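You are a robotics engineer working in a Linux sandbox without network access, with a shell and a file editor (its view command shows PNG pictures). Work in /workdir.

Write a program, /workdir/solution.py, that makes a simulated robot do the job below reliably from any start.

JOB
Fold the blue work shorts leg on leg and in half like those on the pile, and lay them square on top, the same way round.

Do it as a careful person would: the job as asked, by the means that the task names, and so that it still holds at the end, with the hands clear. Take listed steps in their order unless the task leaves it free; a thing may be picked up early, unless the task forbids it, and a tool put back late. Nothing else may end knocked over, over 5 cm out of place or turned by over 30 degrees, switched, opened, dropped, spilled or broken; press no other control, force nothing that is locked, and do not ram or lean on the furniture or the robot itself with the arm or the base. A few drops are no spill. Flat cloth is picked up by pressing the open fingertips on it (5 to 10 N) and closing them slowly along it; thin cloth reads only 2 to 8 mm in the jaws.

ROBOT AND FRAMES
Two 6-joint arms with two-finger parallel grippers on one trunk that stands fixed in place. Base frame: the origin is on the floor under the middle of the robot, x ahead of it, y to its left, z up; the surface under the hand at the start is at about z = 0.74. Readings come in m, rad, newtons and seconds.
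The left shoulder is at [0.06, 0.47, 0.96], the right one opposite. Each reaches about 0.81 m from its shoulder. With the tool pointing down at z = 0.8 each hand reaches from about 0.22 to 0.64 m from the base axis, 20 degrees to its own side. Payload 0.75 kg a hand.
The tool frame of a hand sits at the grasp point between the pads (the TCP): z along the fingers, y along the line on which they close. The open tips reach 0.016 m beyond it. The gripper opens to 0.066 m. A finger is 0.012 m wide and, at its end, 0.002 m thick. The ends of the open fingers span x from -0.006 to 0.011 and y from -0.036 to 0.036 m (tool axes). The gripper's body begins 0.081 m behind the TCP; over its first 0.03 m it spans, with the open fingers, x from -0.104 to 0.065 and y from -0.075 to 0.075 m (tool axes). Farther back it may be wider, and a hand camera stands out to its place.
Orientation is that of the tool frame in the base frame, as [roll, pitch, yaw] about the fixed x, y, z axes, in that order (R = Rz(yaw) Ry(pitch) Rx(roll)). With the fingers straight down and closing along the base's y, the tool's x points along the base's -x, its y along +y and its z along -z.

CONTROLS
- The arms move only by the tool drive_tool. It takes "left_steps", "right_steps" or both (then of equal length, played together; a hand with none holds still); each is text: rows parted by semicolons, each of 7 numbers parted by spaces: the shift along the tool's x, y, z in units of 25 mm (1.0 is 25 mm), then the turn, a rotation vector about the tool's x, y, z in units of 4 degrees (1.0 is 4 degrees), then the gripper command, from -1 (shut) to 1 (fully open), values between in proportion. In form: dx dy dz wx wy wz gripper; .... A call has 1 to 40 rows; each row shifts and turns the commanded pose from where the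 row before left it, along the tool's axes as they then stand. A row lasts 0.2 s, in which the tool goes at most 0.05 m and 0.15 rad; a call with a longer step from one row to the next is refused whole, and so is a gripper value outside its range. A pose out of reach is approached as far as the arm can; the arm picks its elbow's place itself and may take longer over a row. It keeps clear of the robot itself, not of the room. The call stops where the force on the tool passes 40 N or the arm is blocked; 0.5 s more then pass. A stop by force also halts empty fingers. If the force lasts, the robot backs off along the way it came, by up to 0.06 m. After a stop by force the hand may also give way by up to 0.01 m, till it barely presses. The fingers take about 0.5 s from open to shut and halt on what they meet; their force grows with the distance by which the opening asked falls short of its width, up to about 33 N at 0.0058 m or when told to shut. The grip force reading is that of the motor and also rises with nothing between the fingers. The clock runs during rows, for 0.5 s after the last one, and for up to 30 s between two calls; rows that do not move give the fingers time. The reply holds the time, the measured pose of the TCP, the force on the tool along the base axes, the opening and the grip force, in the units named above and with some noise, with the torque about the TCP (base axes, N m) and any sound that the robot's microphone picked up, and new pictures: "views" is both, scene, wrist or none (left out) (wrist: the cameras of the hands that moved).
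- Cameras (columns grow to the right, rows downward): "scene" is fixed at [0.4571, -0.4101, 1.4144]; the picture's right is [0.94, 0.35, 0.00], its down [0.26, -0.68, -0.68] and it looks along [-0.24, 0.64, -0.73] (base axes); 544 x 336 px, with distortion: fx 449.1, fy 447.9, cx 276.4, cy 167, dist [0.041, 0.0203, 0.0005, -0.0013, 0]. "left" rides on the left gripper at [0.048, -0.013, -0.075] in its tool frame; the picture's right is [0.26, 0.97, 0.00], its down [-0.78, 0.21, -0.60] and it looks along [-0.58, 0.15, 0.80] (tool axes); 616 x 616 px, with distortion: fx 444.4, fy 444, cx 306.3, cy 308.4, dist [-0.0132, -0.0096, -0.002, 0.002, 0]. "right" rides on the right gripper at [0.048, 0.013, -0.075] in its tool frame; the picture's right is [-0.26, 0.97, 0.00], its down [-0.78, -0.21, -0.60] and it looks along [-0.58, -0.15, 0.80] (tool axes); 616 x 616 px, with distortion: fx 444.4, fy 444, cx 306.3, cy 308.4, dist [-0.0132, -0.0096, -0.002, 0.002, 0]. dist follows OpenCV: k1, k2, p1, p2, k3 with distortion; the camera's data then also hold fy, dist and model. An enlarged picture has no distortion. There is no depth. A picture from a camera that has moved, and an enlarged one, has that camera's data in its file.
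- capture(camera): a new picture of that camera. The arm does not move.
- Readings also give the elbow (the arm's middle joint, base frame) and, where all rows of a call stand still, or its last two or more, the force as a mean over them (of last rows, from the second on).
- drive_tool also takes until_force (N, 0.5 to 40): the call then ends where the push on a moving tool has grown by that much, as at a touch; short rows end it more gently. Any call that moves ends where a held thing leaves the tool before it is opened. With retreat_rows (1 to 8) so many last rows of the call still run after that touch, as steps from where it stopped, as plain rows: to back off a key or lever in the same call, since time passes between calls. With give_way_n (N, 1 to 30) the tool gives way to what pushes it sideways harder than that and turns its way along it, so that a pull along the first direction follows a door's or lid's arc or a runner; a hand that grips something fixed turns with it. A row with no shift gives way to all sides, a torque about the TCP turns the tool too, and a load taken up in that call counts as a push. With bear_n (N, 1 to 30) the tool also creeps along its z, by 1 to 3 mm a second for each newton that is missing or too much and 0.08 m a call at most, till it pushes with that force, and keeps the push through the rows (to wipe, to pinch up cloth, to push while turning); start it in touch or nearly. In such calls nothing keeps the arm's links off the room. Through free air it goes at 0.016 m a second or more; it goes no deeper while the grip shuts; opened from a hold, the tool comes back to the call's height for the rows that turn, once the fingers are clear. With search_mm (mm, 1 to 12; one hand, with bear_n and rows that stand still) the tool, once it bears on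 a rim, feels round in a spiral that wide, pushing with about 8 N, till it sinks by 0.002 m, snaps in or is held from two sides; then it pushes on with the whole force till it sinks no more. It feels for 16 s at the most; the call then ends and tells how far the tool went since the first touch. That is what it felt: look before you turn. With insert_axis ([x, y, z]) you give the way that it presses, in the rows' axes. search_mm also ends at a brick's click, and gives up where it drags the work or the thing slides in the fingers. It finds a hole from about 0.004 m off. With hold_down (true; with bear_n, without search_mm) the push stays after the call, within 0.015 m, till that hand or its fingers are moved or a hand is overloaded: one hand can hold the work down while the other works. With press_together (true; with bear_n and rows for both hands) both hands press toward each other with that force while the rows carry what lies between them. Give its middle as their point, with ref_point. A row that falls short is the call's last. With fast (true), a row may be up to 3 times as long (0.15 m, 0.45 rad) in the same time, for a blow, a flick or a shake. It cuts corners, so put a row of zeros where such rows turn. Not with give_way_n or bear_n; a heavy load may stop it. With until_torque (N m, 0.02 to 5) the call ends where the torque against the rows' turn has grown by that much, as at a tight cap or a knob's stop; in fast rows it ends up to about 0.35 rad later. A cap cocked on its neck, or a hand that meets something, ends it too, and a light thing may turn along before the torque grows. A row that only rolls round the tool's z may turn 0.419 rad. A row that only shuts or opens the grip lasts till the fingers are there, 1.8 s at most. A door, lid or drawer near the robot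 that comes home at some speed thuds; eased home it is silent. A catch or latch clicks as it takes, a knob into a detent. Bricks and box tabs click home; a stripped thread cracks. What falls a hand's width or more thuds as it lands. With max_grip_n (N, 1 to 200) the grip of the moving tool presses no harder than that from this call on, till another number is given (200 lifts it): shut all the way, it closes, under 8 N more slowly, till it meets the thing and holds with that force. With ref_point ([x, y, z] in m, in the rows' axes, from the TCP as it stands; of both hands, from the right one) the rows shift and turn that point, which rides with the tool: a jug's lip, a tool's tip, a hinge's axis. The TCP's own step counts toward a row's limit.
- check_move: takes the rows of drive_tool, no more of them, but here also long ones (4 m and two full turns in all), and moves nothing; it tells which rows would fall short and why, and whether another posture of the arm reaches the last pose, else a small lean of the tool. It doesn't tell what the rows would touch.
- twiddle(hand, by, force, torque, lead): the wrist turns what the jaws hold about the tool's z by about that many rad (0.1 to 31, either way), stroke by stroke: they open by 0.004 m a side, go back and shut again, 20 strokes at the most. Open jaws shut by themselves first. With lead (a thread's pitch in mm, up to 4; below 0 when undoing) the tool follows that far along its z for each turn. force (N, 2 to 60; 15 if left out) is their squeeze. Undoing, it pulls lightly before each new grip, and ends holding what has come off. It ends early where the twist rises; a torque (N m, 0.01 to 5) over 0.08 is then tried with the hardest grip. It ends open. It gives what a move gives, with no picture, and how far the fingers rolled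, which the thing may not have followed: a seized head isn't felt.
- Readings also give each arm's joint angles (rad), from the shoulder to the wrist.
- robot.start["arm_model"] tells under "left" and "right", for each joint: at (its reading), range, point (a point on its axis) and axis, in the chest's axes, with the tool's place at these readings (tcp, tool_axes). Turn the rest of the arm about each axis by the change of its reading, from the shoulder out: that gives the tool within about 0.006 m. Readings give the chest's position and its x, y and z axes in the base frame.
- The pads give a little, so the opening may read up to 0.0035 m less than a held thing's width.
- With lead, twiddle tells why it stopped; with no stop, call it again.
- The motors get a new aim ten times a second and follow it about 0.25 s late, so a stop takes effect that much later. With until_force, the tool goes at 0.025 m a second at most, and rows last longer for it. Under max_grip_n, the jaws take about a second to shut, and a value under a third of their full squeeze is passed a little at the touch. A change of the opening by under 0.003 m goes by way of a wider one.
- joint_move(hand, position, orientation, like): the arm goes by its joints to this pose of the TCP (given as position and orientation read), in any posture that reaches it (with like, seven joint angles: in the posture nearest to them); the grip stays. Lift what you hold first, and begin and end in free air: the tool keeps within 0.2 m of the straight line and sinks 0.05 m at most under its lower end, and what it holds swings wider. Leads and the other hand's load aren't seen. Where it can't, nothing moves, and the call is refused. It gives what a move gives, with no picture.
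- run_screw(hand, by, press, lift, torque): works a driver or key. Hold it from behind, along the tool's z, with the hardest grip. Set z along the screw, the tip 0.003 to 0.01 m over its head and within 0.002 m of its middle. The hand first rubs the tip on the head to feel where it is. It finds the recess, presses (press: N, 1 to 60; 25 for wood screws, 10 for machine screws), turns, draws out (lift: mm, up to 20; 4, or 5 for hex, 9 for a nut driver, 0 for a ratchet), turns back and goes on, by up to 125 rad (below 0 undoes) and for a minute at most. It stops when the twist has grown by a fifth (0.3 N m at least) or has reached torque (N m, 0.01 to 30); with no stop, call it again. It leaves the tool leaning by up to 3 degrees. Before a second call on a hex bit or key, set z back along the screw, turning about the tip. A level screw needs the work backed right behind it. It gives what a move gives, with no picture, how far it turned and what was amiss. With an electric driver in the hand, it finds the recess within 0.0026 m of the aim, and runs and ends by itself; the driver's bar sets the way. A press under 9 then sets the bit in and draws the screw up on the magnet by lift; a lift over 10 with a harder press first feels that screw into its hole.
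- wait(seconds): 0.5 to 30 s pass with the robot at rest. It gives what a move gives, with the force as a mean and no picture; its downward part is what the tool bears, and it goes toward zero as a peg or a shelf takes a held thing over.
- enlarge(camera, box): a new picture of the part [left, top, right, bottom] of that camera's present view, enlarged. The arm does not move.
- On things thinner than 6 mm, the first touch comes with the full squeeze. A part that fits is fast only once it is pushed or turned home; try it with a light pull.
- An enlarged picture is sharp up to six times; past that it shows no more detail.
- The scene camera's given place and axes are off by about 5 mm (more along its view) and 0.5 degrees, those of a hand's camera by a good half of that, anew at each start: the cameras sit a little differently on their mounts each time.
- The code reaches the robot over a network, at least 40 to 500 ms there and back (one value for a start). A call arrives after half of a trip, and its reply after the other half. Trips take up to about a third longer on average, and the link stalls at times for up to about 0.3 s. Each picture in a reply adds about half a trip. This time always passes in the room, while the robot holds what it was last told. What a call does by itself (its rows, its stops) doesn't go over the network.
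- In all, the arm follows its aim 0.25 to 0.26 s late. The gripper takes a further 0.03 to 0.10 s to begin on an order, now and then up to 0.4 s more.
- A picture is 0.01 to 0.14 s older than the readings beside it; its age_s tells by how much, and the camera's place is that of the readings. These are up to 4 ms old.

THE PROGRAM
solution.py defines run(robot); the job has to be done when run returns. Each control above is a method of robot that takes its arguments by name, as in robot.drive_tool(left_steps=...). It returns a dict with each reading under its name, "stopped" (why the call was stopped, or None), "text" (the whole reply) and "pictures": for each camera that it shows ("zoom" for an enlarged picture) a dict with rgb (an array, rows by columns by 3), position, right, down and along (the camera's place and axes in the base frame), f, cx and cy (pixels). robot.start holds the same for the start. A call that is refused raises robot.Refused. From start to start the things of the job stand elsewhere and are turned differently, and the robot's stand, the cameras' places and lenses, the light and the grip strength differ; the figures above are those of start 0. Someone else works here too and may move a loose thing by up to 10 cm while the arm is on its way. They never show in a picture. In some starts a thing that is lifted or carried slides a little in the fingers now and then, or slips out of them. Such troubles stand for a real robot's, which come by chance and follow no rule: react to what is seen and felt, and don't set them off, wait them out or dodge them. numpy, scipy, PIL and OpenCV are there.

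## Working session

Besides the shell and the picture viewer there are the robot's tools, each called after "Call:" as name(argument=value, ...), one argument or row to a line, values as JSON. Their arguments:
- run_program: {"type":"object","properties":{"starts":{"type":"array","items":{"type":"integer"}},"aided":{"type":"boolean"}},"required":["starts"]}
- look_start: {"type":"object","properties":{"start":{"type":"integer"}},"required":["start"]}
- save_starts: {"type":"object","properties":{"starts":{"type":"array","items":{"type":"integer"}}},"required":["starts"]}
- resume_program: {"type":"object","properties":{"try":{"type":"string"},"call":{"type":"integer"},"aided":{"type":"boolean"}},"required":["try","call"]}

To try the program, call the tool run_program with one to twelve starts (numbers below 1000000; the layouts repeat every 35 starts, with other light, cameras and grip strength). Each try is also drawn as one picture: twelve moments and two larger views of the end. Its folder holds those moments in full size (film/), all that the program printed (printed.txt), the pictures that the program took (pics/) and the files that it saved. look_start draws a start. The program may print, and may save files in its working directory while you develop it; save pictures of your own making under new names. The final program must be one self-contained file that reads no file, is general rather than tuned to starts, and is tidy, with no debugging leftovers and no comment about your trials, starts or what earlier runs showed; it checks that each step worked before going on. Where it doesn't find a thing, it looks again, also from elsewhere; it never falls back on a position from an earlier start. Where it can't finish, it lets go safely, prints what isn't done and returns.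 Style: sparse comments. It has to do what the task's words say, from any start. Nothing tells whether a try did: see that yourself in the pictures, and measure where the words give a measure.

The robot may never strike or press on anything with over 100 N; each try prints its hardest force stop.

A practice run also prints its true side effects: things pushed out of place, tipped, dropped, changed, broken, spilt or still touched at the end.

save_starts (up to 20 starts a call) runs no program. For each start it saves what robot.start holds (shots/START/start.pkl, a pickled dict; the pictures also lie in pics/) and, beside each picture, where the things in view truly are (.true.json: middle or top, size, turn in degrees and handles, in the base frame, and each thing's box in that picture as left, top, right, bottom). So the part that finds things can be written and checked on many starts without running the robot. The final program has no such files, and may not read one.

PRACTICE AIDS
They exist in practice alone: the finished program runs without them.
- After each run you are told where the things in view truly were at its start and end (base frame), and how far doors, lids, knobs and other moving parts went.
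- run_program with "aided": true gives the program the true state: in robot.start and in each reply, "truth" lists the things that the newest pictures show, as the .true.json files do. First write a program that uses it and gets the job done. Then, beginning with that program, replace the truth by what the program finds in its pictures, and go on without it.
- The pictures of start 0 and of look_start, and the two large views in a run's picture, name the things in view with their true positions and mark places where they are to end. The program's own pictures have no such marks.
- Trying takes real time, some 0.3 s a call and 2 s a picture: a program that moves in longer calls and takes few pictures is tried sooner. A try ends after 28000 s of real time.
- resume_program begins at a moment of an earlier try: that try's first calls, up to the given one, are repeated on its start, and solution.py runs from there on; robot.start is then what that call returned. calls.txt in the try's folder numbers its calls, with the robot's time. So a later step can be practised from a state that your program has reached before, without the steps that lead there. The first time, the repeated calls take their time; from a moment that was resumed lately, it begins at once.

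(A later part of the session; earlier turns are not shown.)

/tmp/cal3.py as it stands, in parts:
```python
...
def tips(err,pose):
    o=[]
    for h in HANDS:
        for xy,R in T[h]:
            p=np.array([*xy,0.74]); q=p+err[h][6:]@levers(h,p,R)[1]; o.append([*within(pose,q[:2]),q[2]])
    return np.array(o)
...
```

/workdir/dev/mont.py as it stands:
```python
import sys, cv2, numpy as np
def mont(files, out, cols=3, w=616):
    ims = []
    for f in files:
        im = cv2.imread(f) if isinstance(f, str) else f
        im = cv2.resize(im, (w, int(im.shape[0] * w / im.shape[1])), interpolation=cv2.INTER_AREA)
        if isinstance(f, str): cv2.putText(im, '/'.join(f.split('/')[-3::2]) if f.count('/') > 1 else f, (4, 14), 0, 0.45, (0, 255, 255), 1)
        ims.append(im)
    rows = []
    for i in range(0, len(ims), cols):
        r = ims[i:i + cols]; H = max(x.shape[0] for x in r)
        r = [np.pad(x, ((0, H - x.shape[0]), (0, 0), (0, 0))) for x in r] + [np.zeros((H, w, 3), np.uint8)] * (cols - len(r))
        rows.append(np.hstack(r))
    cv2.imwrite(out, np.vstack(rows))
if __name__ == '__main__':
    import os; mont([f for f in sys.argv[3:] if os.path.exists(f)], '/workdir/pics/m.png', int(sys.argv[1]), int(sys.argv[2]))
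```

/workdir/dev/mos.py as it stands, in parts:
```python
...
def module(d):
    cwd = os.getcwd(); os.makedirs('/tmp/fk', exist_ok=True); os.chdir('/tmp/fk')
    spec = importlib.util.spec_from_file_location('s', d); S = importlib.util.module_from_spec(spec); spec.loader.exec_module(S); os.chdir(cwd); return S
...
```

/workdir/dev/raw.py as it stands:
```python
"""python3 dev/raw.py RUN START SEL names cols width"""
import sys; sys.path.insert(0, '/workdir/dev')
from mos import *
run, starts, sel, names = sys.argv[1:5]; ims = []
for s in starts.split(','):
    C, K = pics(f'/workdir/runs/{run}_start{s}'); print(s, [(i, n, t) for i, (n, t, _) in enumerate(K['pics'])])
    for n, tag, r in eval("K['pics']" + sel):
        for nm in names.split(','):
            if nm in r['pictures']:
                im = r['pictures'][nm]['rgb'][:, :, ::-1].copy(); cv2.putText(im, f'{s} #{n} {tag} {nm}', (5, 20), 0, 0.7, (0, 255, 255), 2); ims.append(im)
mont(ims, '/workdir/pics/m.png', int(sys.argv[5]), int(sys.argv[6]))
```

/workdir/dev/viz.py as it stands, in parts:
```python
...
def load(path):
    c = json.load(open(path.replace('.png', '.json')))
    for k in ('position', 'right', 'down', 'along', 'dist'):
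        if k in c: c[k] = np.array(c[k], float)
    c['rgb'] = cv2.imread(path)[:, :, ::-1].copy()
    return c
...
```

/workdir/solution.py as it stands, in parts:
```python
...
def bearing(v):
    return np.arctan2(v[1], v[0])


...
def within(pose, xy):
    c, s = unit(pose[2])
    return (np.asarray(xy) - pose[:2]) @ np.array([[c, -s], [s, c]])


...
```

```bash
cd /workdir; cat > dev/fit.py <<'E'
import sys; sys.path.insert(0,'/workdir/dev')
from mos import *
S=module('/workdir/solution.py'); np.set_printoptions(precision=3,suppress=True,linewidth=200)
for d in sorted(glob.glob(f'/workdir/runs/{sys.argv[1]}_start*')):
    C,K=pickle.load(open(d+'/log.pkl','rb'))
    if 'seen' not in K: continue
    print(d[-7:],'target',K['target'],'final',K.get('final'))
    for pose,seen,length,tip,i in K['seen']:
        T=[t for t in K['pics'][i][2].get('truth',[]) if 'blue' in t['name']] if not isinstance(K['pics'][i][2].get('truth'),dict) else [t for t in K['pics'][i][2]['truth']['things'] if 'blue' in t['name']]
        if not T: print('  none'); continue
        c=np.array(T[0]['corners']); m=np.array(T[0]['centre'])
        w=(c[1]+c[2])[:2]/2-tip
        print('  exp %.3f seen %.3f len %.2f'%(pose[2],seen[2],length),'centre dir %.3f d %.3f'%(S.bearing(m[:2]-tip),np.linalg.norm(m[:2]-tip)),'corners',S.within([*tip,pose[2]],c[:,:2]).ravel(),T[0]['top_z'])
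E
python3 dev/fit.py 019
```

```text
start10 target [ 0.277 -0.423  0.213] final [ 0.321 -0.408  0.119]
  exp 0.600 seen 0.786 len 0.44 centre dir 1.394 d 0.132 corners [-0.009 -0.053  0.231 -0.026  0.236  0.205 -0.02   0.216] 0.785
  exp 0.712 seen 0.861 len 0.38 centre dir 1.473 d 0.126 corners [-0.011 -0.053  0.225 -0.04   0.239  0.191 -0.016  0.212] 0.811
  exp 0.697 seen 0.813 len 0.34 centre dir 1.400 d 0.130 corners [-0.011 -0.052  0.223 -0.047  0.251  0.181 -0.003  0.213] 0.813
  exp 0.571 seen 0.556 len 0.48 centre dir 1.182 d 0.133 corners [-0.012 -0.053  0.22  -0.062  0.262  0.163  0.017  0.216] 0.811
  exp 0.244 seen 0.187 len 0.30 centre dir 0.794 d 0.134 corners [-0.014 -0.055  0.214 -0.072  0.271  0.149  0.025  0.213] 0.812
start11 target [ 0.232 -0.392  0.042] final [ 0.268 -0.384 -0.075]
  exp 0.600 seen 0.771 len 0.44 centre dir 1.510 d 0.134 corners [-0.014 -0.046  0.225 -0.021  0.214  0.223 -0.023  0.226] 0.788
  exp 0.513 seen 0.603 len 0.52 centre dir 1.331 d 0.130 corners [-0.017 -0.046  0.219 -0.042  0.228  0.2   -0.01   0.22 ] 0.815
  exp 0.417 seen 0.497 len 0.40 centre dir 1.186 d 0.133 corners [-0.013 -0.045  0.216 -0.048  0.238  0.192 -0.002  0.219] 0.817
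  exp 0.308 seen 0.328 len 0.48 centre dir 1.016 d 0.136 corners [-0.013 -0.045  0.211 -0.057  0.249  0.18   0.023  0.232] 0.818
  exp 0.068 seen 0.024 len 0.34 centre dir 0.758 d 0.136 corners [ 0.203 -0.062  0.255  0.175  0.025  0.232 -0.017 -0.045] 0.817
start20 target [ 0.247 -0.284 -0.037] final [ 0.277 -0.277 -0.135]
  exp 0.300 seen 0.343 len 0.40 centre dir 1.169 d 0.133 corners [-0.014 -0.043  0.216 -0.06   0.208  0.235 -0.02   0.23 ] 0.794
  exp 0.356 seen 0.403 len 0.42 centre dir 1.200 d 0.128 corners [-0.014 -0.043  0.209 -0.069  0.209  0.225 -0.018  0.226] 0.819
  exp 0.367 seen 0.344 len 0.44 centre dir 1.173 d 0.131 corners [-0.014 -0.043  0.206 -0.074  0.218  0.218 -0.006  0.231] 0.819
  exp 0.234 seen 0.205 len 0.36 centre dir 0.980 d 0.135 corners [-0.014 -0.043  0.202 -0.082  0.231  0.203  0.01   0.235] 0.818
  exp -0.009 seen -0.099 len 0.44 centre dir 0.711 d 0.134 corners [ 0.195 -0.084  0.24   0.198  0.012  0.229 -0.014 -0.043] 0.819
start21 target [ 0.206 -0.453  0.284] final [ 0.223 -0.447  0.255]
  exp 0.600 seen 0.695 len 0.60 centre dir 1.418 d 0.131 corners [-0.018 -0.048  0.212 -0.063  0.215  0.236 -0.009  0.221] 0.791
  exp 0.578 seen 0.601 len 0.60 centre dir 1.345 d 0.125 corners [-0.016 -0.049  0.201 -0.081  0.222  0.219 -0.001  0.22 ] 0.813
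  exp 0.454 seen 0.523 len 0.60 centre dir 1.189 d 0.129 corners [-0.011 -0.051  0.204 -0.077  0.224  0.22  -0.007  0.216] 0.814
  exp 0.425 seen 0.512 len 0.52 centre dir 1.115 d 0.133 corners [-0.011 -0.051  0.202 -0.081  0.231  0.209  0.006  0.218] 0.814
  exp 0.312 seen 0.270 len 0.34 centre dir 1.000 d 0.131 corners [-0.01  -0.052  0.199 -0.075  0.236  0.208  0.001  0.22 ] 0.819
start24 target [ 0.384 -0.252 -0.296] final [ 0.424 -0.266 -0.44 ]
  exp 0.300 seen 0.430 len 0.50 centre dir 1.131 d 0.125 corners [-0.016 -0.046  0.23  -0.027  0.171  0.238 -0.022  0.223] 0.793
  exp 0.716 seen 0.844 len 0.58 centre dir 1.574 d 0.114 corners [-0.015 -0.047  0.224 -0.03   0.159  0.232 -0.032  0.217] 0.828
  exp 0.809 seen 0.992 len 0.40 centre dir 1.498 d 0.125 corners [-0.013 -0.047  0.223 -0.053  0.195  0.21   0.01   0.221] 0.826
  exp 0.607 seen 0.430 len 0.48 centre dir 1.187 d 0.129 corners [-0.015 -0.046  0.223 -0.063  0.218  0.192  0.031  0.218] 0.822
  exp 0.199 seen 0.490 len 0.20 centre dir 0.785 d 0.126 corners [-0.016 -0.049  0.223 -0.063  0.218  0.194  0.02   0.215] 0.815
  exp -0.261 seen -0.321 len 0.22 centre dir 0.279 d 0.125 corners [ 0.212 -0.082  0.222  0.186  0.022  0.212 -0.015 -0.049] 0.822
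start26 target [ 0.341 -0.476 -0.391] final [ 0.386 -0.462 -0.393]
  exp 0.600 seen 0.737 len 0.42 centre dir 1.497 d 0.150 corners [-0.009 -0.052  0.201 -0.038  0.231  0.267 -0.007  0.246] 0.783
  exp 0.791 seen 0.902 len 0.46 centre dir 1.686 d 0.145 corners [ 0.002 -0.058  0.191 -0.046  0.234  0.258 -0.007  0.246] 0.847
  exp 0.649 seen 0.771 len 0.38 centre dir 1.505 d 0.152 corners [-0.002 -0.053  0.196 -0.045  0.246  0.257  0.004  0.249] 0.846
  exp 0.446 seen 0.451 len 0.46 centre dir 1.176 d 0.164 corners [-0.004 -0.049  0.204 -0.054  0.276  0.238  0.04   0.251] 0.825
  exp 0.089 seen -0.077 len 0.18 centre dir 0.792 d 0.165 corners [ 0.204 -0.06   0.283  0.232  0.048  0.25  -0.004 -0.053] 0.828
  exp -0.340 seen -0.428 len 0.20 centre dir 0.362 d 0.167 corners [ 0.213 -0.052  0.28   0.236  0.04   0.246  0.001 -0.059] 0.836
start27 target [ 0.28  -0.504  0.022] final [ 0.31  -0.503 -0.085]
  exp 0.600 seen 0.635 len 0.60 centre dir 1.431 d 0.141 corners [-0.011 -0.042  0.221 -0.05   0.213  0.238 -0.015  0.237] 0.782
  exp 0.672 seen 0.718 len 0.54 centre dir 1.499 d 0.125 corners [-0.008 -0.044  0.204 -0.066  0.203  0.222 -0.026  0.224] 0.843
  exp 0.663 seen 0.699 len 0.62 centre dir 1.462 d 0.123 corners [-0.008 -0.045  0.202 -0.072  0.205  0.217 -0.023  0.222] 0.848
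  exp 0.561 seen 0.559 len 0.56 centre dir 1.302 d 0.133 corners [-0.005 -0.044  0.202 -0.074  0.225  0.212 -0.001  0.23 ] 0.847
  exp 0.335 seen 0.296 len 0.38 centre dir 1.002 d 0.142 corners [-0.009 -0.043  0.21  -0.079  0.243  0.199  0.023  0.235] 0.831
  exp 0.046 seen -0.036 len 0.48 centre dir 0.725 d 0.141 corners [ 0.203 -0.075  0.244  0.202  0.018  0.235 -0.007 -0.042] 0.833
start31 target [ 0.393 -0.299 -0.077] final [ 0.424 -0.315 -0.196]
  exp 0.300 seen 0.357 len 0.60 centre dir 1.058 d 0.128 corners [-0.011 -0.053  0.228 -0.053  0.205  0.219 -0.026  0.216] 0.786
  exp 0.751 seen 0.849 len 0.60 centre dir 1.550 d 0.117 corners [-0.007 -0.057  0.22  -0.052  0.187  0.219 -0.042  0.208] 0.822
  exp 0.926 seen 0.951 len 0.36 centre dir 1.608 d 0.124 corners [-0.01  -0.053  0.218 -0.07   0.214  0.2   -0.01   0.216] 0.821
  exp 0.785 seen 0.785 len 0.38 centre dir 1.357 d 0.129 corners [-0.014 -0.052  0.214 -0.083  0.237  0.178  0.018  0.217] 0.814
  exp 0.434 seen 0.565 len 0.22 centre dir 0.971 d 0.131 corners [-0.013 -0.056  0.216 -0.088  0.249  0.166  0.024  0.216] 0.811
  exp -0.016 seen -0.097 len 0.22 centre dir 0.445 d 0.126 corners [ 0.209 -0.106  0.25   0.153  0.025  0.205 -0.015 -0.056] 0.813
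_start4 target [ 0.219 -0.41   0.298] final [ 0.23  -0.415  0.286]
  exp 0.500 seen 0.520 len 0.50 centre dir 1.224 d 0.130 corners [-0.014 -0.051  0.226 -0.073  0.221  0.214 -0.006  0.218] 0.786
  exp 0.438 seen 0.439 len 0.60 centre dir 1.142 d 0.115 corners [-0.012 -0.052  0.209 -0.091  0.212  0.198 -0.013  0.21 ] 0.837
  exp 0.392 seen 0.419 len 0.58 centre dir 1.098 d 0.121 corners [-0.01  -0.052  0.214 -0.083  0.212  0.205 -0.017  0.208] 0.839
  exp 0.383 seen 0.380 len 0.40 centre dir 1.048 d 0.126 corners [-0.009 -0.053  0.216 -0.084  0.222  0.197  0.002  0.214] 0.84
  exp 0.309 seen 0.290 len 0.36 centre dir 0.984 d 0.125 corners [-0.01  -0.053  0.208 -0.079  0.222  0.197 -0.007  0.214] 0.846
_start6 target [ 0.306 -0.283 -0.045] final [ 0.328 -0.281 -0.112]
  exp 0.300 seen 0.409 len 0.52 centre dir 1.171 d 0.123 corners [-0.025 -0.039  0.211 -0.066  0.197  0.229 -0.025  0.22 ] 0.797
  exp 0.627 seen 0.782 len 0.54 centre dir 1.566 d 0.108 corners [-0.01  -0.048  0.196 -0.072  0.172  0.226 -0.045  0.211] 0.849
  exp 0.655 seen 0.648 len 0.52 centre dir 1.420 d 0.124 corners [-0.023 -0.034  0.198 -0.085  0.218  0.206  0.     0.223] 0.836
  exp 0.388 seen 0.101 len 0.38 centre dir 1.063 d 0.122 corners [-0.024 -0.037  0.189 -0.102  0.234  0.185  0.013  0.218] 0.837
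  exp -0.077 seen -0.329 len 0.40 centre dir 0.694 d 0.118 corners [ 0.191 -0.085  0.211  0.206 -0.011  0.219 -0.024 -0.04 ] 0.84
_start9 target [ 0.208 -0.287  0.086] final [ 0.249 -0.266 -0.032]
  exp 0.400 seen 0.587 len 0.50 centre dir 1.216 d 0.151 corners [-0.008 -0.038  0.243 -0.022  0.211  0.247 -0.01   0.232] 0.8
  exp 0.359 seen 0.414 len 0.48 centre dir 1.052 d 0.139 corners [-0.007 -0.039  0.231 -0.056  0.226  0.214  0.012  0.224] 0.837
  exp 0.315 seen 0.355 len 0.44 centre dir 0.970 d 0.145 corners [-0.011 -0.036  0.233 -0.058  0.235  0.212  0.016  0.224] 0.84
  exp 0.224 seen 0.341 len 0.44 centre dir 0.879 d 0.151 corners [-0.01  -0.035  0.237 -0.052  0.242  0.214  0.017  0.225] 0.841
  exp 0.120 seen -0.163 len 0.44 centre dir 0.726 d 0.154 corners [-0.003 -0.039  0.229 -0.063  0.256  0.201  0.035  0.228] 0.839
```

```bash
cd /workdir; cat > dev/fit2.py <<'E'
import sys; sys.path.insert(0,'/workdir/dev')
from mos import *
from scipy.optimize import least_squares
S=module('/workdir/solution.py'); np.set_printoptions(precision=3,suppress=True,linewidth=200)
D=[]
for d in sorted(sum((glob.glob(f'/workdir/runs/{r}_start*') for r in sys.argv[1].split(',')),[])):
    C,K=pickle.load(open(d+'/log.pkl','rb'))
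    if 'seen' not in K or 'final' not in K: continue
    def tr(i):
        t=K['pics'][i][2]['truth']; t=t['things'] if isinstance(t,dict) else t
        return np.array([x for x in t if 'blue' in x['name']][0]['centre'][:2])
    psi=[S.bearing(tr(i)-tip) for pose,seen,length,tip,i in K['seen']]; tips=[s[3] for s in K['seen']]
    paths=[p+np.linspace(0,1,len(p))[:,None]*(tips[k+1]-p[-1]) for k,(_,_,p,_) in enumerate(K['tows'])]
    D.append((d[-11:],psi,paths,K['seen'][0][0][2],K['final'][2],K['tows'][0][1],K['target'][2]))
def roll(a,path,T,dl):
    path=np.vstack([np.linspace(p,q,4)[:-1] for p,q in zip(path[:-1],path[1:])]+[path[-1:]])
    for s in np.diff(path,axis=0): a+=np.linalg.norm(s)*np.sin(S.bearing(s)-a-dl-np.pi)/T
    return a
def seg(x): return np.array([roll(psi[k],p,*x)-psi[k+1] for _,psi,paths,*_ in D for k,p in enumerate(paths)])
r=least_squares(seg,[0.2,0]); print('segment fit',r.x,np.degrees(r.fun.std()))
def opn(x): return np.array([roll(a0+x[2],np.vstack(paths),*x[:2])-psi[-1] for _,psi,paths,a0,*_ in D])
print('open loop, seg params',np.degrees(opn([*r.x,0.82])).round(1))
def fin(x): return np.array([roll(a0+x[2],np.vstack(paths),x[0],S.bearing((x[1],-0.14)-uv))-f for _,psi,paths,a0,f,uv,t in D])
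r=least_squares(lambda x:fin([*x,0.05]),[0.2,0.125]); print('final angle fit',r.x,np.degrees(r.fun).round(1))
print([d[0] for d in D]); print('psi0-a0',np.array([d[1][0]-d[3] for d in D])); print('psiF-final',np.array([d[1][-1]-d[4] for d in D]))
E
python3 dev/fit2.py 019; python3 - <<'E'
import pickle
C,K=pickle.load(open('/workdir/runs/019_start10/log.pkl','rb'))
for i in (30,31,32): print(C[i][1]['stopped'],'|',C[i][1]['text'][:700]); print()
E
```

```text
segment fit [0.175 0.044] 2.4608543316234552
open loop, seg params [ 3.5  0.4  0.5 -0.3  1.7 -8.2  1.6  3.4  2.2 -2.   2.3]
final angle fit [0.202 0.114] [-1.   2.1  2.7 -2.4  4.  -7.4  2.3  0.5 -3.1  1.6  1.1]
['019_start10', '019_start11', '019_start20', '019_start21', '019_start24', '019_start26', '019_start27', '019_start31', '/019_start4', '/019_start6', '/019_start9']
psi0-a0 [0.794 0.91  0.869 0.818 0.831 0.897 0.831 0.758 0.724 0.871 0.816]
psiF-final [0.675 0.833 0.847 0.744 0.719 0.754 0.809 0.641 0.698 0.806 0.758]
None | time_s: 86.1
left_position: [0.4258, 0.1294, 0.7625]
left_orientation: [3.114, 0.333, 2.051]
left_force: [0.8, 0.4, 18.9]
left_torque: [-0.02, 0.7, -0.21]
left_width: 0.0658
left_grip_force: 0.0
left_joint angles: [0.712, 0.639, 0.0, 1.728, 0.213, 0.464, -0.552]
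left_elbow: [0.2323, 0.3231, 1.1639]
right_position: [0.5252, -0.0383, 0.7601]
right_orientation: [-3.14, 0.67, -1.3]
right_force: [7.8, 1.5, 13.7]
right_torque: [-0.22, 0.55, 0.27]
right_width: 0.0657
right_grip_force: 0.8
right_joint angles: [0.56, 1.218, 0.0, 0.663, 0.709, 1.15, -1.545]
right_elbow: [0.3203, -0.3137, 1.0061]
right hand out of reach, approached as far as the arm can: row 4 (row 4: joint 2 at its end (1 is at the sh

None | time_s: 87.1
left_position: [0.4262, 0.1287, 0.7624]
left_orientation: [3.112, 0.339, 2.045]
left_force: [-2.4, 4.7, 30.7]
left_torque: [-0.13, 1.03, -0.23]
left_width: 0.0658
left_grip_force: 0.0
left_joint angles: [0.712, 0.639, 0.0, 1.73, 0.218, 0.457, -0.56]
left_elbow: [0.2323, 0.3231, 1.1639]
right_position: [0.5251, -0.0388, 0.7603]
right_orientation: [-3.124, 0.677, -1.297]
right_force: [6.2, 3.0, 17.9]
right_torque: [-0.28, 0.77, 0.18]
right_width: 0.0661
right_grip_force: 1.2
right_joint angles: [0.559, 1.197, 0.0, 0.709, 0.724, 1.119, -1.571]
right_elbow: [0.3129, -0.3098, 1.0125]
right hand out of reach, approached as far as the arm can: row 1 (row 1: joint 2 at its end (1 is at 

stopped in row 2 (left hand): the force on the tool passed its limit at 42 N (the readings are from after the stop); the commanded pose is now the measured one | time_s: 88.3
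left_position: [0.4268, 0.1284, 0.7632]
left_orientation: [3.112, 0.34, 2.051]
left_force: [0.0, 0.2, 6.6]
left_torque: [0.04, 0.42, -0.15]
left_width: 0.0658
left_grip_force: 0.4
left_joint angles: [0.712, 0.639, 0.0, 1.728, 0.22, 0.457, -0.557]
left_elbow: [0.2323, 0.3231, 1.1639]
right_position: [0.5247, -0.0381, 0.762]
right_orientation: [-3.122, 0.681, -1.297]
right_force: [-8.9, -5.8, 1.9]
right_torque: [0.02, -0.06, -0.09]
right_width: 0.0654
right_grip_force: 0.2
right_joint angles: [0.559, 1.19, 0.0, 0.714, 0.728, 1.115, -1.571]
right_elbow: [0.3178, -0.3094, 1.0182]
right hand out of reach, approached as far as the arm can: row 1 (row 1: joint 2 at its end (1 is at the
```

```bash
cd /workdir; python3 dev/raw.py 019 4,24,27,31 '[-8:-3]' left 5 380
```

```text
4 [(0, 1, 'outlook'), (1, 2, 'outlook'), (2, 3, 'outlook'), (3, 4, 'outlook'), (4, 5, 'look_down'), (5, 6, 'approach'), (6, 14, 'take_hem'), (7, 20, 'fold'), (8, 21, 'fold'), (9, 27, 'outlook'), (10, 28, 'outlook'), (11, 29, 'approach'), (12, 40, 'watch'), (13, 41, 'watch'), (14, 42, 'watch'), (15, 43, 'watch'), (16, 44, 'watch'), (17, 49, 'look_down'), (18, 50, 'look_down'), (19, 51, 'look_down')]
24 [(0, 1, 'outlook'), (1, 2, 'outlook'), (2, 3, 'outlook'), (3, 4, 'outlook'), (4, 5, 'look_down'), (5, 6, 'approach'), (6, 14, 'take_hem'), (7, 20, 'fold'), (8, 21, 'fold'), (9, 27, 'outlook'), (10, 28, 'outlook'), (11, 29, 'approach'), (12, 40, 'watch'), (13, 41, 'watch'), (14, 42, 'watch'), (15, 43, 'watch'), (16, 44, 'watch'), (17, 45, 'watch'), (18, 50, 'look_down'), (19, 51, 'look_down'), (20, 52, 'look_down')]
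27 [(0, 1, 'outlook'), (1, 2, 'outlook'), (2, 3, 'outlook'), (3, 4, 'outlook'), (4, 5, 'look_down'), (5, 6, 'approach'), (6, 14, 'take_hem'), (7, 20, 'fold'), (8, 21, 'fold'), (9, 27, 'outlook'), (10, 28, 'outlook'), (11, 29, 'approach'), (12, 38, 'watch'), (13, 39, 'watch'), (14, 40, 'watch'), (15, 41, 'watch'), (16, 42, 'watch'), (17, 43, 'watch'), (18, 48, 'look_down'), (19, 49, 'look_down'), (20, 50, 'look_down')]
31 [(0, 1, 'outlook'), (1, 2, 'outlook'), (2, 3, 'outlook'), (3, 4, 'outlook'), (4, 5, 'look_down'), (5, 6, 'approach'), (6, 14, 'take_hem'), (7, 20, 'fold'), (8, 21, 'fold'), (9, 27, 'outlook'), (10, 28, 'outlook'), (11, 29, 'approach'), (12, 38, 'watch'), (13, 39, 'watch'), (14, 40, 'watch'), (15, 41, 'watch'), (16, 42, 'watch'), (17, 43, 'watch'), (18, 48, 'look_down'), (19, 49, 'look_down'), (20, 50, 'look_down')]
```

View /workdir/pics/m.png

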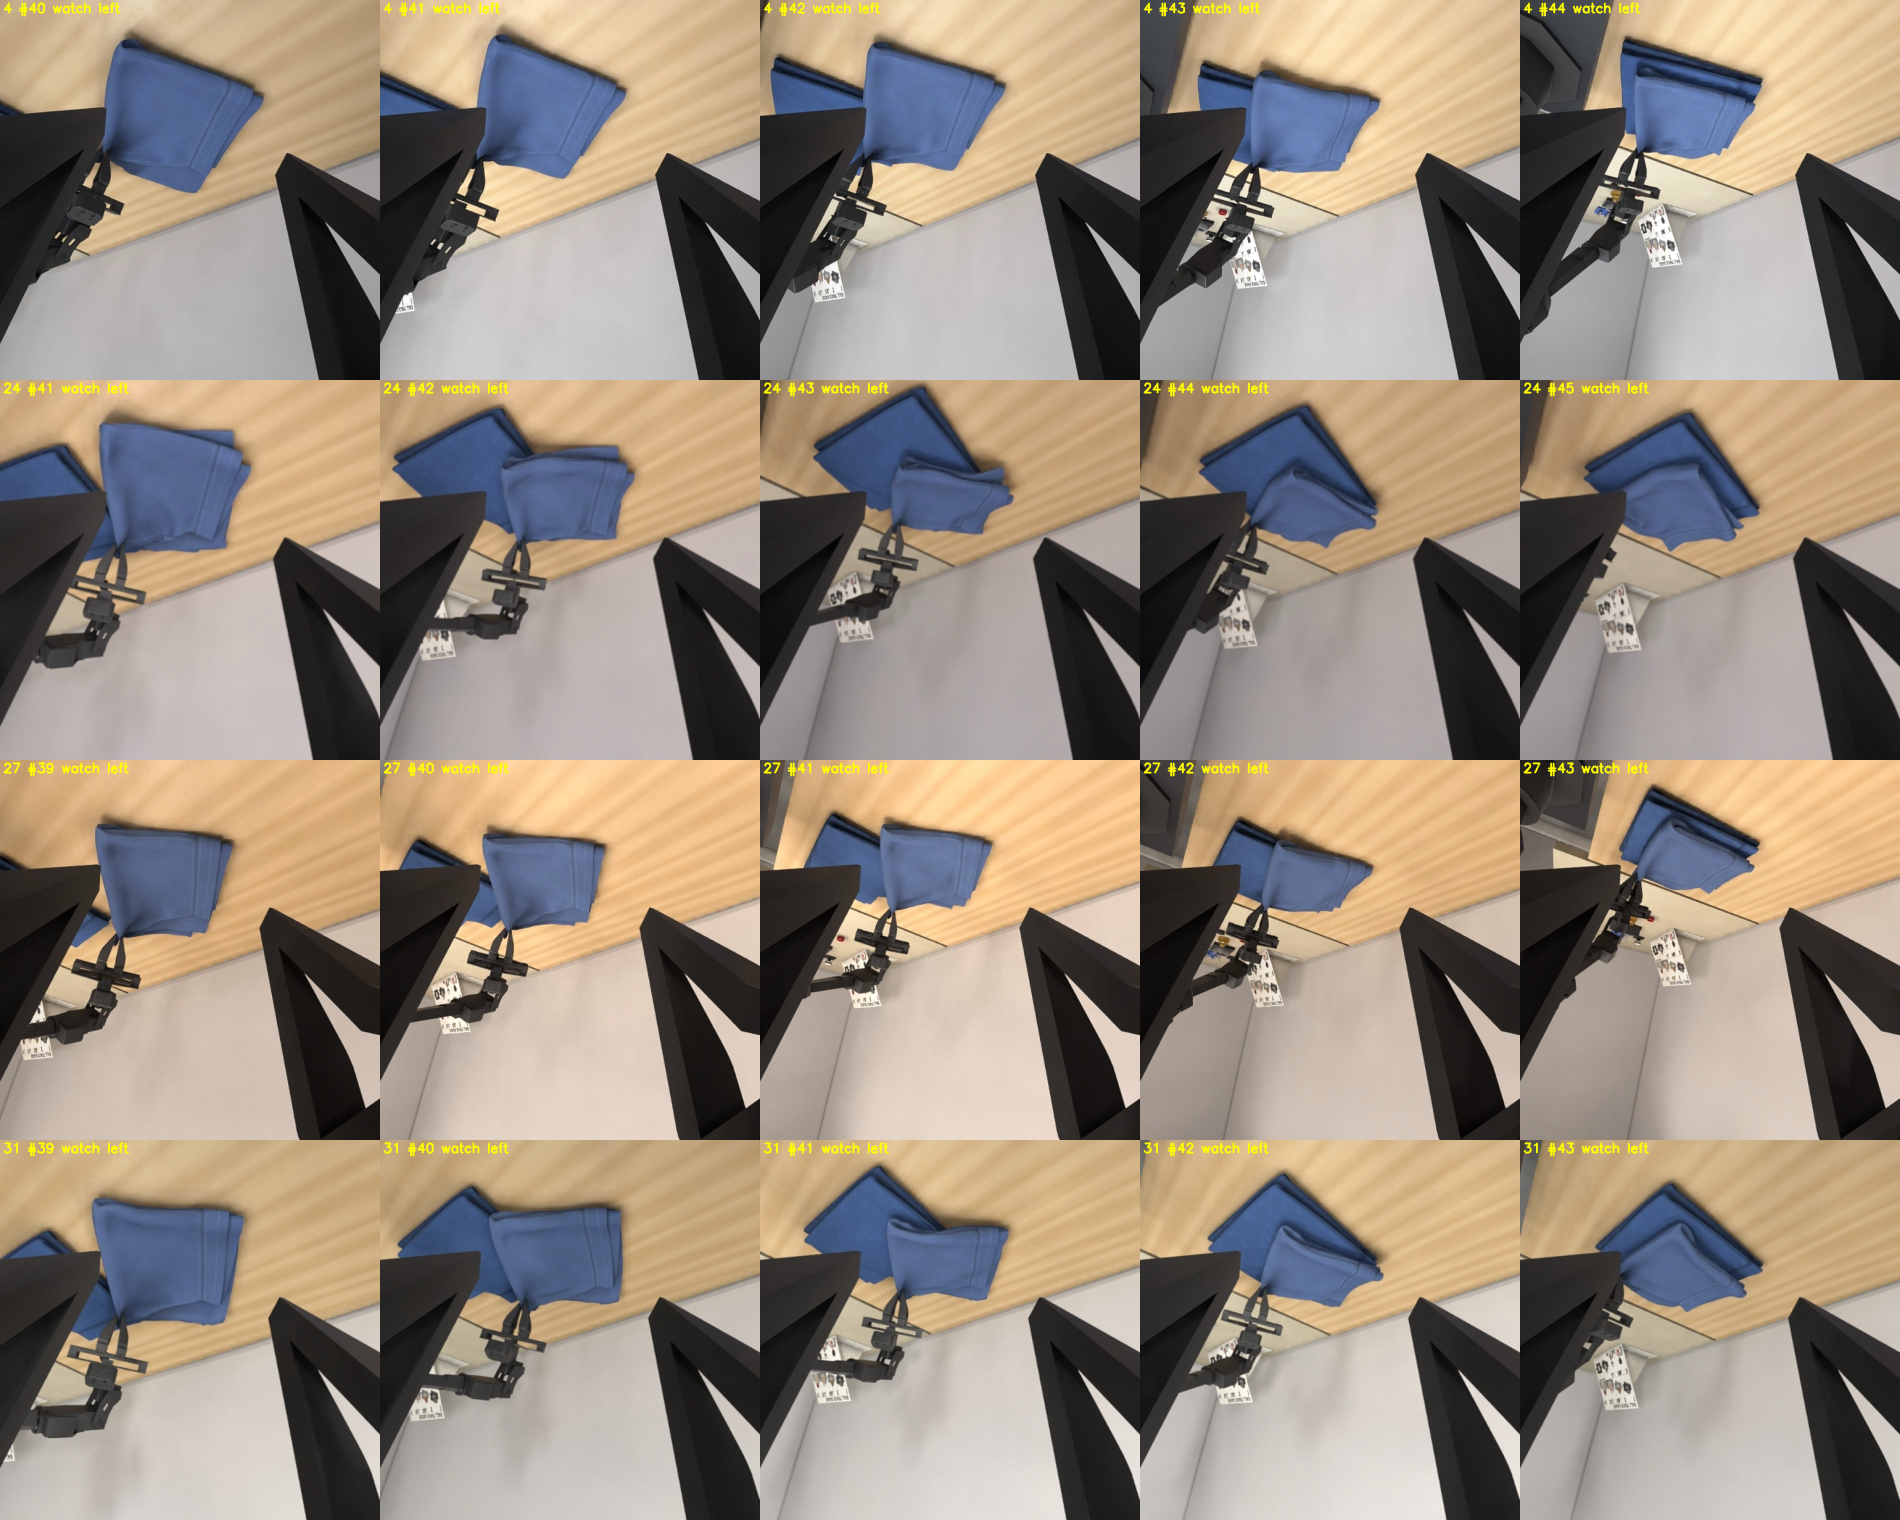

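```bash
cd /workdir; python3 - <<'E'
import pickle,glob,re,collections
C,K=pickle.load(open('/workdir/runs/019_start10/log.pkl','rb'))
for i in (30,31,32): print([l for l in C[i][1]['text'].split('\n')[16:]]); print(list(C[i][1].keys()))
seen=collections.Counter()
for f in glob.glob('/workdir/runs/01[3-9]*/log.pkl'):
    C,K=pickle.load(open(f,'rb'))
    for c in C:
        for l in c[1]['text'].split('\n'):
            if not re.match(r'(left|right)_\w+( angles)?:|time_s|chest',l): seen[re.sub(r'[-\d.]+','N',l)[:260]]+=1
for k,v in seen.most_common(40): print(v,k)
E
```

```text
['right_elbow: [0.3203, -0.3137, 1.0061]', 'right hand out of reach, approached as far as the arm can: row 4 (row 4: joint 2 at its end (1 is at the shoulder); short by 0.007 m and 0.0 rad)', "left joints allow a turn about the tool's z of: [2.443, -3.491]", "right joints allow a turn about the tool's z of: [4.538, -1.396]", 'chest position: [-0.0005, 0.0001, 0.9599]', 'chest axes: [[1.0, 0.0, 0.0006], [0.0, 1.0, 0.0001], [-0.0006, -0.0001, 1.0]]']
['stopped', 'text', 'time_s', 'left_position', 'left_orientation', 'left_force', 'left_torque', 'left_width', 'left_grip_force', 'left_joint angles', 'left_elbow', 'right_position', 'right_orientation', 'right_force', 'right_torque', 'right_width', 'right_grip_force', 'right_joint angles', 'right_elbow', 'right hand out of reach, approached as far as the arm can', "left joints allow a turn about the tool's z of", "right joints allow a turn about the tool's z of", 'chest position', 'chest axes', 'truth']
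['right_elbow: [0.3129, -0.3098, 1.0125]', 'right hand out of reach, approached as far as the arm can: row 1 (row 1: joint 2 at its end (1 is at the shoulder); short by 0.011 m and 0.017 rad)', "left joints allow a turn about the tool's z of: [2.443, -3.491]", "right joints allow a turn about the tool's z of: [4.538, -1.396]", 'chest position: [-0.0007, -0.0, 0.96]', 'chest axes: [[1.0, 0.0, 0.0008], [0.0, 1.0, 0.0], [-0.0008, 0.0, 1.0]]']
['stopped', 'text', 'time_s', 'left_position', 'left_orientation', 'left_force', 'left_torque', 'left_width', 'left_grip_force', 'left_joint angles', 'left_elbow', 'right_position', 'right_orientation', 'right_force', 'right_torque', 'right_width', 'right_grip_force', 'right_joint angles', 'right_elbow', 'right hand out of reach, approached as far as the arm can', "left joints allow a turn about the tool's z of", "right joints allow a turn about the tool's z of", 'chest position', 'chest axes', 'truth']
['right_elbow: [0.3178, -0.3094, 1.0182]', 'right hand out of reach, approached as far as the arm can: row 1 (row 1: joint 2 at its end (1 is at the shoulder); short by 0.02 m and 0.035 rad)', "left joints allow a turn about the tool's z of: [2.443, -3.491]", "right joints allow a turn about the tool's z of: [4.538, -1.396]", 'chest position: [-0.0001, -0.0001, 0.96]', 'chest axes: [[1.0, 0.0, 0.0002], [0.0, 1.0, 0.0], [-0.0002, 0.0, 1.0]]', 'stops so far: 1, the hardest at 42 N', 'stopped in row 2 (left hand): the force on the tool passed its limit at 42 N (the readings are from after the stop); the commanded pose is now the measured one']
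['stopped', 'text', 'time_s', 'left_position', 'left_orientation', 'left_force', 'left_torque', 'left_width', 'left_grip_force', 'left_joint angles', 'left_elbow', 'right_position', 'right_orientation', 'right_force', 'right_torque', 'right_width', 'right_grip_force', 'right_joint angles', 'right_elbow', 'right hand out of reach, approached as far as the arm can', "left joints allow a turn about the tool's z of", "right joints allow a turn about the tool's z of", 'chest position', 'chest axes', 'stops so far', 'stopped in row 2 (left hand)', 'truth']
4330 right joints allow a turn about the tool's z of: [N, N]
2791 left joints allow a turn about the tool's z of: [N, N]
816 left_mean force: [N, N, N]
816 right_mean force: [N, N, N]
488 stops so far: N, the hardest at N N
52 right hand out of reach, approached as far as the arm can: row N (row N: the arm would meet the robot's body; short by N m and N rad)
25 stopped in row N (left hand): the held thing left the tool; the commanded pose is now the measured one
22 stopped in row N (right hand): the held thing left the tool; the commanded pose is now the measured one
19 stopped in row N (right hand): the force on the tool passed its limit at N N (the readings are from after the stop); the commanded pose is now the measured one
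14 left hand out of reach, approached as far as the arm can: row N (row N: joint N at its end (N is at the shoulder); short by N m and N rad)
12 right hand out of reach, approached as far as the arm can: row N (row N: joint N at its end (N is at the shoulder); short by N m and N rad)
10 stops so far: N
8 stopped in row N (left hand): the force on the tool passed its limit at N N (the readings are from after the stop); the commanded pose is now the measured one
7 left hand out of reach, approached as far as the arm can: row N (row N: the arm would meet the robot's body; short by N m and N rad)
1 left hand out of reach, approached as far as the arm can: row N (row N: the arm can't take that pose from this posture; short by N m and N rad)
1 stopped in row N (left hand): the arm was blocked; the commanded pose is now the measured one
```

```bash
cd /workdir; python3 - <<'E'
import sys; sys.path.insert(0,'dev')
from mont import mont
import cv2,glob
ims=[]
for d in ('017_start145','018_start6','019_start6','019_start20'):
    fs=sorted(glob.glob(f'runs/{d}/film/*')); print(d,[f.split('/')[-1] for f in fs][:8])
    for f in fs[1:6]: ims.append(cv2.imread(f))
mont(ims,'pics/a.png',5,400)
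E
COLS=6 RES=0.001 python3 dev/zoom.py 017 strip,bundle0,target 145 72 181 109; cp pics/m.png pics/b.png
```

```text
017_start145 ['00_0s.png', '01_12s.png', '02_32s.png', '03_45s.png', '04_59s.png', '05_69s.png', '06_91s.png', '07_103s.png']
018_start6 ['00_0s.png', '01_19s.png', '02_30s.png', '03_49s.png', '04_64s.png', '05_86s.png', '06_105s.png', '07_131s.png']
019_start6 ['00_0s.png', '01_13s.png', '02_24s.png', '03_36s.png', '04_51s.png', '05_64s.png', '06_86s.png', '07_98s.png']
019_start20 ['00_0s.png', '01_13s.png', '02_25s.png', '03_37s.png', '04_52s.png', '05_65s.png', '06_79s.png', '07_95s.png']
```

```bash
cd /workdir; cat v2/mk.sh; cat v2/a_geo.py; cat v2/var.py; cat dev/dbg.py
```

```text
cd /workdir; cat v2/a_geo.py dev/dbg.py v2/var.py v2/b_see.py v2/c_rig.py v2/d_look.py v2/e_job.py > solution.py
from itertools import product

import numpy as np
import cv2
from scipy.optimize import least_squares
from scipy.spatial.transform import Rotation as Rot

HANDS = ('left', 'right')
SHOULDER = {'left': np.array([0.06, 0.47, 0.96]), 'right': np.array([0.06, -0.47, 0.96])}
STIFFNESS = np.array([320, 320, 320, 130, 130, 130])
TIP = 0.016
TABLE = 0.74
PILE_TOP = 0.772
UP = np.array([0.0, 0.0, 1.0])

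# Outlines: u runs from the hems to the waist, v to the left.
HALF = np.array([(0.24, 0.0), (0.24, 0.198), (0.197, 0.2), (0.15, 0.227), (0.1, 0.252), (0.05, 0.269), (0.0, 0.281),
                 (-0.052, 0.288), (-0.07, 0.301), (-0.24, 0.317), (-0.24, 0.032), (-0.075, 0.017), (-0.05, 0.0)])
FLAT = np.vstack([HALF, HALF[-2:0:-1] * [1, -1]])
STRIP = HALF[::-1] * [1, -1]
SEAM, CREASE = -0.015, 0.008
FOLDED = np.array([(0.24, SEAM), (-0.05, SEAM), (-0.075, -0.017), (-0.24, -0.032), *STRIP[3:12]])
BUNDLE = np.array([(0.003, SEAM), (0.003, -0.283), (0.068, -0.3), (0.238, -0.31), (0.24, SEAM)])
CENTRE = np.array([0.106, -0.145])
ON_PILE = np.array([-0.113, 0.166])
DRAG, TRAIL = np.array([0.125, -0.14]), 0.22
PILE = np.array([(0.136, -0.035), (0.141, 0.158), (-0.122, 0.164), (-0.132, 0.145), (-0.141, -0.1), (-0.13, -0.122),
                 (-0.09, -0.138), (0.05, -0.15), (0.066, -0.132), (0.066, -0.055), (0.098, -0.038)])


class GiveUp(Exception):
    pass


class Slipped(Exception):
    pass


def unit(angle):
    return np.array([np.cos(angle), np.sin(angle)])


def bearing(v):
    return np.arctan2(v[1], v[0])


def wrap(angle):
    return (angle + np.pi) % (2 * np.pi) - np.pi


def turn(rotvec):
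    return cv2.Rodrigues(np.asarray(rotvec, float))[0]


def rotvec(R):
    return Rot.from_matrix(R).as_rotvec()


def place(pose, uv):
    """Points of a thing, given its pose (x, y, angle), on the table."""
    c, s = unit(pose[2])
    return np.asarray(uv) @ np.array([[c, s], [-s, c]]) + pose[:2]


def within(pose, xy):
    c, s = unit(pose[2])
    return (np.asarray(xy) - pose[:2]) @ np.array([[c, -s], [s, c]])


def swing(tilt, toward):
    return turn(np.array([np.sin(toward), -np.cos(toward), 0.0]) * tilt)


def tool(yaw, tilt=0.0, toward=None):
    """Fingers down, closing across yaw, then tipped so that they point toward that heading."""
    return swing(tilt, yaw if toward is None else toward) @ turn(UP * yaw) @ np.diag([-1.0, 1.0, -1.0])


def between(a, b, share):
    return a[0] + (b[0] - a[0]) * share, a[1] @ turn(rotvec(a[1].T @ b[1]) * share)


def strides(a, b, step, spin):
    """The number of rows from one pose to another."""
    angle = np.linalg.norm(rotvec(a[1].T @ b[1]))
    return max(1, int(np.ceil(max((np.linalg.norm(b[0] - a[0]) + TIP * angle) / step, angle / spin))))


def heading(hand, p):
    return bearing(p[:2] - SHOULDER[hand][:2])


def arm(hand, tip, R):
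    """The joints' axes, a point on each, and the angle left to the nearest joint limit."""
    upper, fore, crank = 0.3059, 0.3, 0.1974
    base, z = SHOULDER[hand], R[:, 2]
    wrist = tip - (0.2 + TIP) * z
    w = wrist - base
    r, d = np.hypot(w[0], w[1]), np.linalg.norm(w)
    out = np.array([w[0] / r, w[1] / r, 0.0])
    side = np.array([-out[1], out[0], 0.0])
    lift = np.arctan2(r, w[2]) - np.arccos(np.clip((upper ** 2 + d * d - fore ** 2) / (2 * upper * d), -1, 1))
    bend = np.pi - np.arccos(np.clip((upper ** 2 + fore ** 2 - d * d) / (2 * upper * fore), -1, 1))
    elbow = base + upper * (np.sin(lift) * out + np.cos(lift) * UP)
    along = np.sin(lift + bend) * out + np.cos(lift + bend) * UP
    under = np.cos(lift + bend) * out - np.sin(lift + bend) * UP
    pitch = np.cross(along, z)
    pitch /= np.linalg.norm(pitch) + 1e-9
    room = min(under @ z - 0.1, 1.2217 + crank - lift, 4 * (0.603 - d), 2.199 - np.arccos(np.clip(along @ z, -1, 1)), 2.9 - bend)
    return np.array([UP, side, side, along, pitch, z]), np.array([base, base, elbow, wrist, wrist, wrist]), room


def levers(hand, tip, R):
    """How the tool turns and shifts for each joint's error."""
    axes, points, _ = arm(hand, tip, R)
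    return axes, np.cross(axes, tip - points)


def pressed(hand, tip, R, force):
    """Where to aim so that the soft arm bears straight down at this pose."""
    shifts = levers(hand, tip, R)[1]
    give = shifts.T @ (shifts[:, 2] / STIFFNESS) * [0.7, 0.7, 1]
    return tip - min(force, 0.035 / give[2]) * give, R


def read_pose(reply, hand):
    R = Rot.from_euler('xyz', reply[hand + '_orientation']).as_matrix()
    return np.array(reply[hand + '_position']) + TIP * R[:, 2], R


IDS = {0: (0.3251, 0.1411, 1.0334), 1: (0.3175, 0.1571, 1.0595), 2: (0.3259, 0.1397, 1.0613), 3: (0.3263, 0.1392, 1.0354), 4: (0.338, 0.1064, 1.0139), 5: (0.3582, 0.2161, 1.0422), 6: (0.3529, 0.2252, 1.047), 7: (0.3926, 0.2285, 1.0204), 8: (0.2739, 0.0959, 1.0734), 9: (0.3894, 0.2764, 1.0377), 10: (0.3258, 0.1378, 0.994), 11: (0.2815, 0.0695, 1.0621), 12: (0.3532, 0.2242, 1.0712), 13: (0.4099, 0.1887, 0.9717), 14: (0.3441, 0.0806, 0.9678), 15: (0.2856, 0.0525, 1.0429), 16: (0.3885, 0.1533, 0.9819), 17: (0.2727, 0.1004, 1.0678), 18: (0.2822, 0.0682, 1.0591), 19: (0.3354, 0.1134, 1.0089), 20: (0.3491, 0.2308, 1.0479), 21: (0.3799, 0.1746, 0.9718), 22: (0.3182, 0.1555, 1.0419), 23: (0.3807, 0.1719, 0.9847), 24: (0.4304, 0.2471, 0.9971), 25: (0.3353, 0.1136, 1.033), 26: (0.2897, 0.0152, 1.0496), 27: (0.347, 0.0686, 0.9884), 28: (0.3285, 0.1329, 1.0065), 29: (0.3714, 0.1923, 0.9865), 30: (0.3615, 0.21, 1.039), 31: (0.356, 0.2193, 0.9751), 32: (0.3768, 0.182, 0.9979), 33: (0.3296, 0.1306, 1.0557), 34: (0.3473, 0.0679, 0.9832)}
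def which(robot):
    p = np.array(robot.start['left_position'])
    return min(IDS, key=lambda i: np.linalg.norm(p - IDS[i]))
V = dict(ul=0.12, ls=1.02, rs=0.96, tilt=0.5, hv=-0.24, h=0.07, taut=0.0, along=0, hem=0.306)
STARTS = [21, 10, 4, 9, 20, 11, 27, 26, 31, 24, 6, 7]
def variant(robot):
    n = which(robot); i = STARTS.index(n) if n in STARTS else n % 12
    V.update(along=i % 2, ul=(0.12, 0.13)[i % 2], h=(0.06, 0.085)[i // 2 % 2], hv=(-0.24, -0.25)[i // 4 % 2])
    say(V)
import pickle, time
np.set_printoptions(precision=3, suppress=True, linewidth=170)
LOG = open('log.txt', 'w'); CALLS = []; KEEP = {}
def say(*a): print(*a, file=LOG, flush=True)
def note(rig, reply, paths):
    import inspect
    tag = next(f.function for f in inspect.stack(0)[2:] if f.function not in ('go', 'hover', 'play', '<dictcomp>'))
    CALLS.append((tag, {k: v for k, v in reply.items() if k != 'pictures'}))
    for l in reply['text'].split('\n'):
        if any(w in l for w in ('reach', 'stop', 'sound', 'left the')): say('   !!', l[:150])
    for h in paths:
        p, R = rig.at(h)
        say(f"#{len(CALLS)} [{reply['time_s']:.1f}] {tag} {h[0]} p={p} e={((p - rig.goal(h)[0]) * 1000).round()} tilt={np.degrees(np.arccos(-R[2, 2])):.0f} F={reply[h + '_force']} w={reply[h + '_width']}")
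    if reply.get('pictures'):
        KEEP.setdefault('pics', []).append((len(CALLS), tag, {**{k: v for k, v in reply.items() if k != 'pictures'}, 'pictures': {n: {**p, 'rgb': cv2.imencode('.jpg', p['rgb'], [1, 96])[1]} for n, p in reply['pictures'].items()}}))
    KEEP['errors'] = rig.errors
def dump():
    pickle.dump((CALLS, KEEP), open('log.pkl', 'wb'))
def mark(name, pose, n): KEEP.setdefault('looks', {})[name] = (pose, list(range(len(KEEP['pics']) - n, len(KEEP['pics']))))
```

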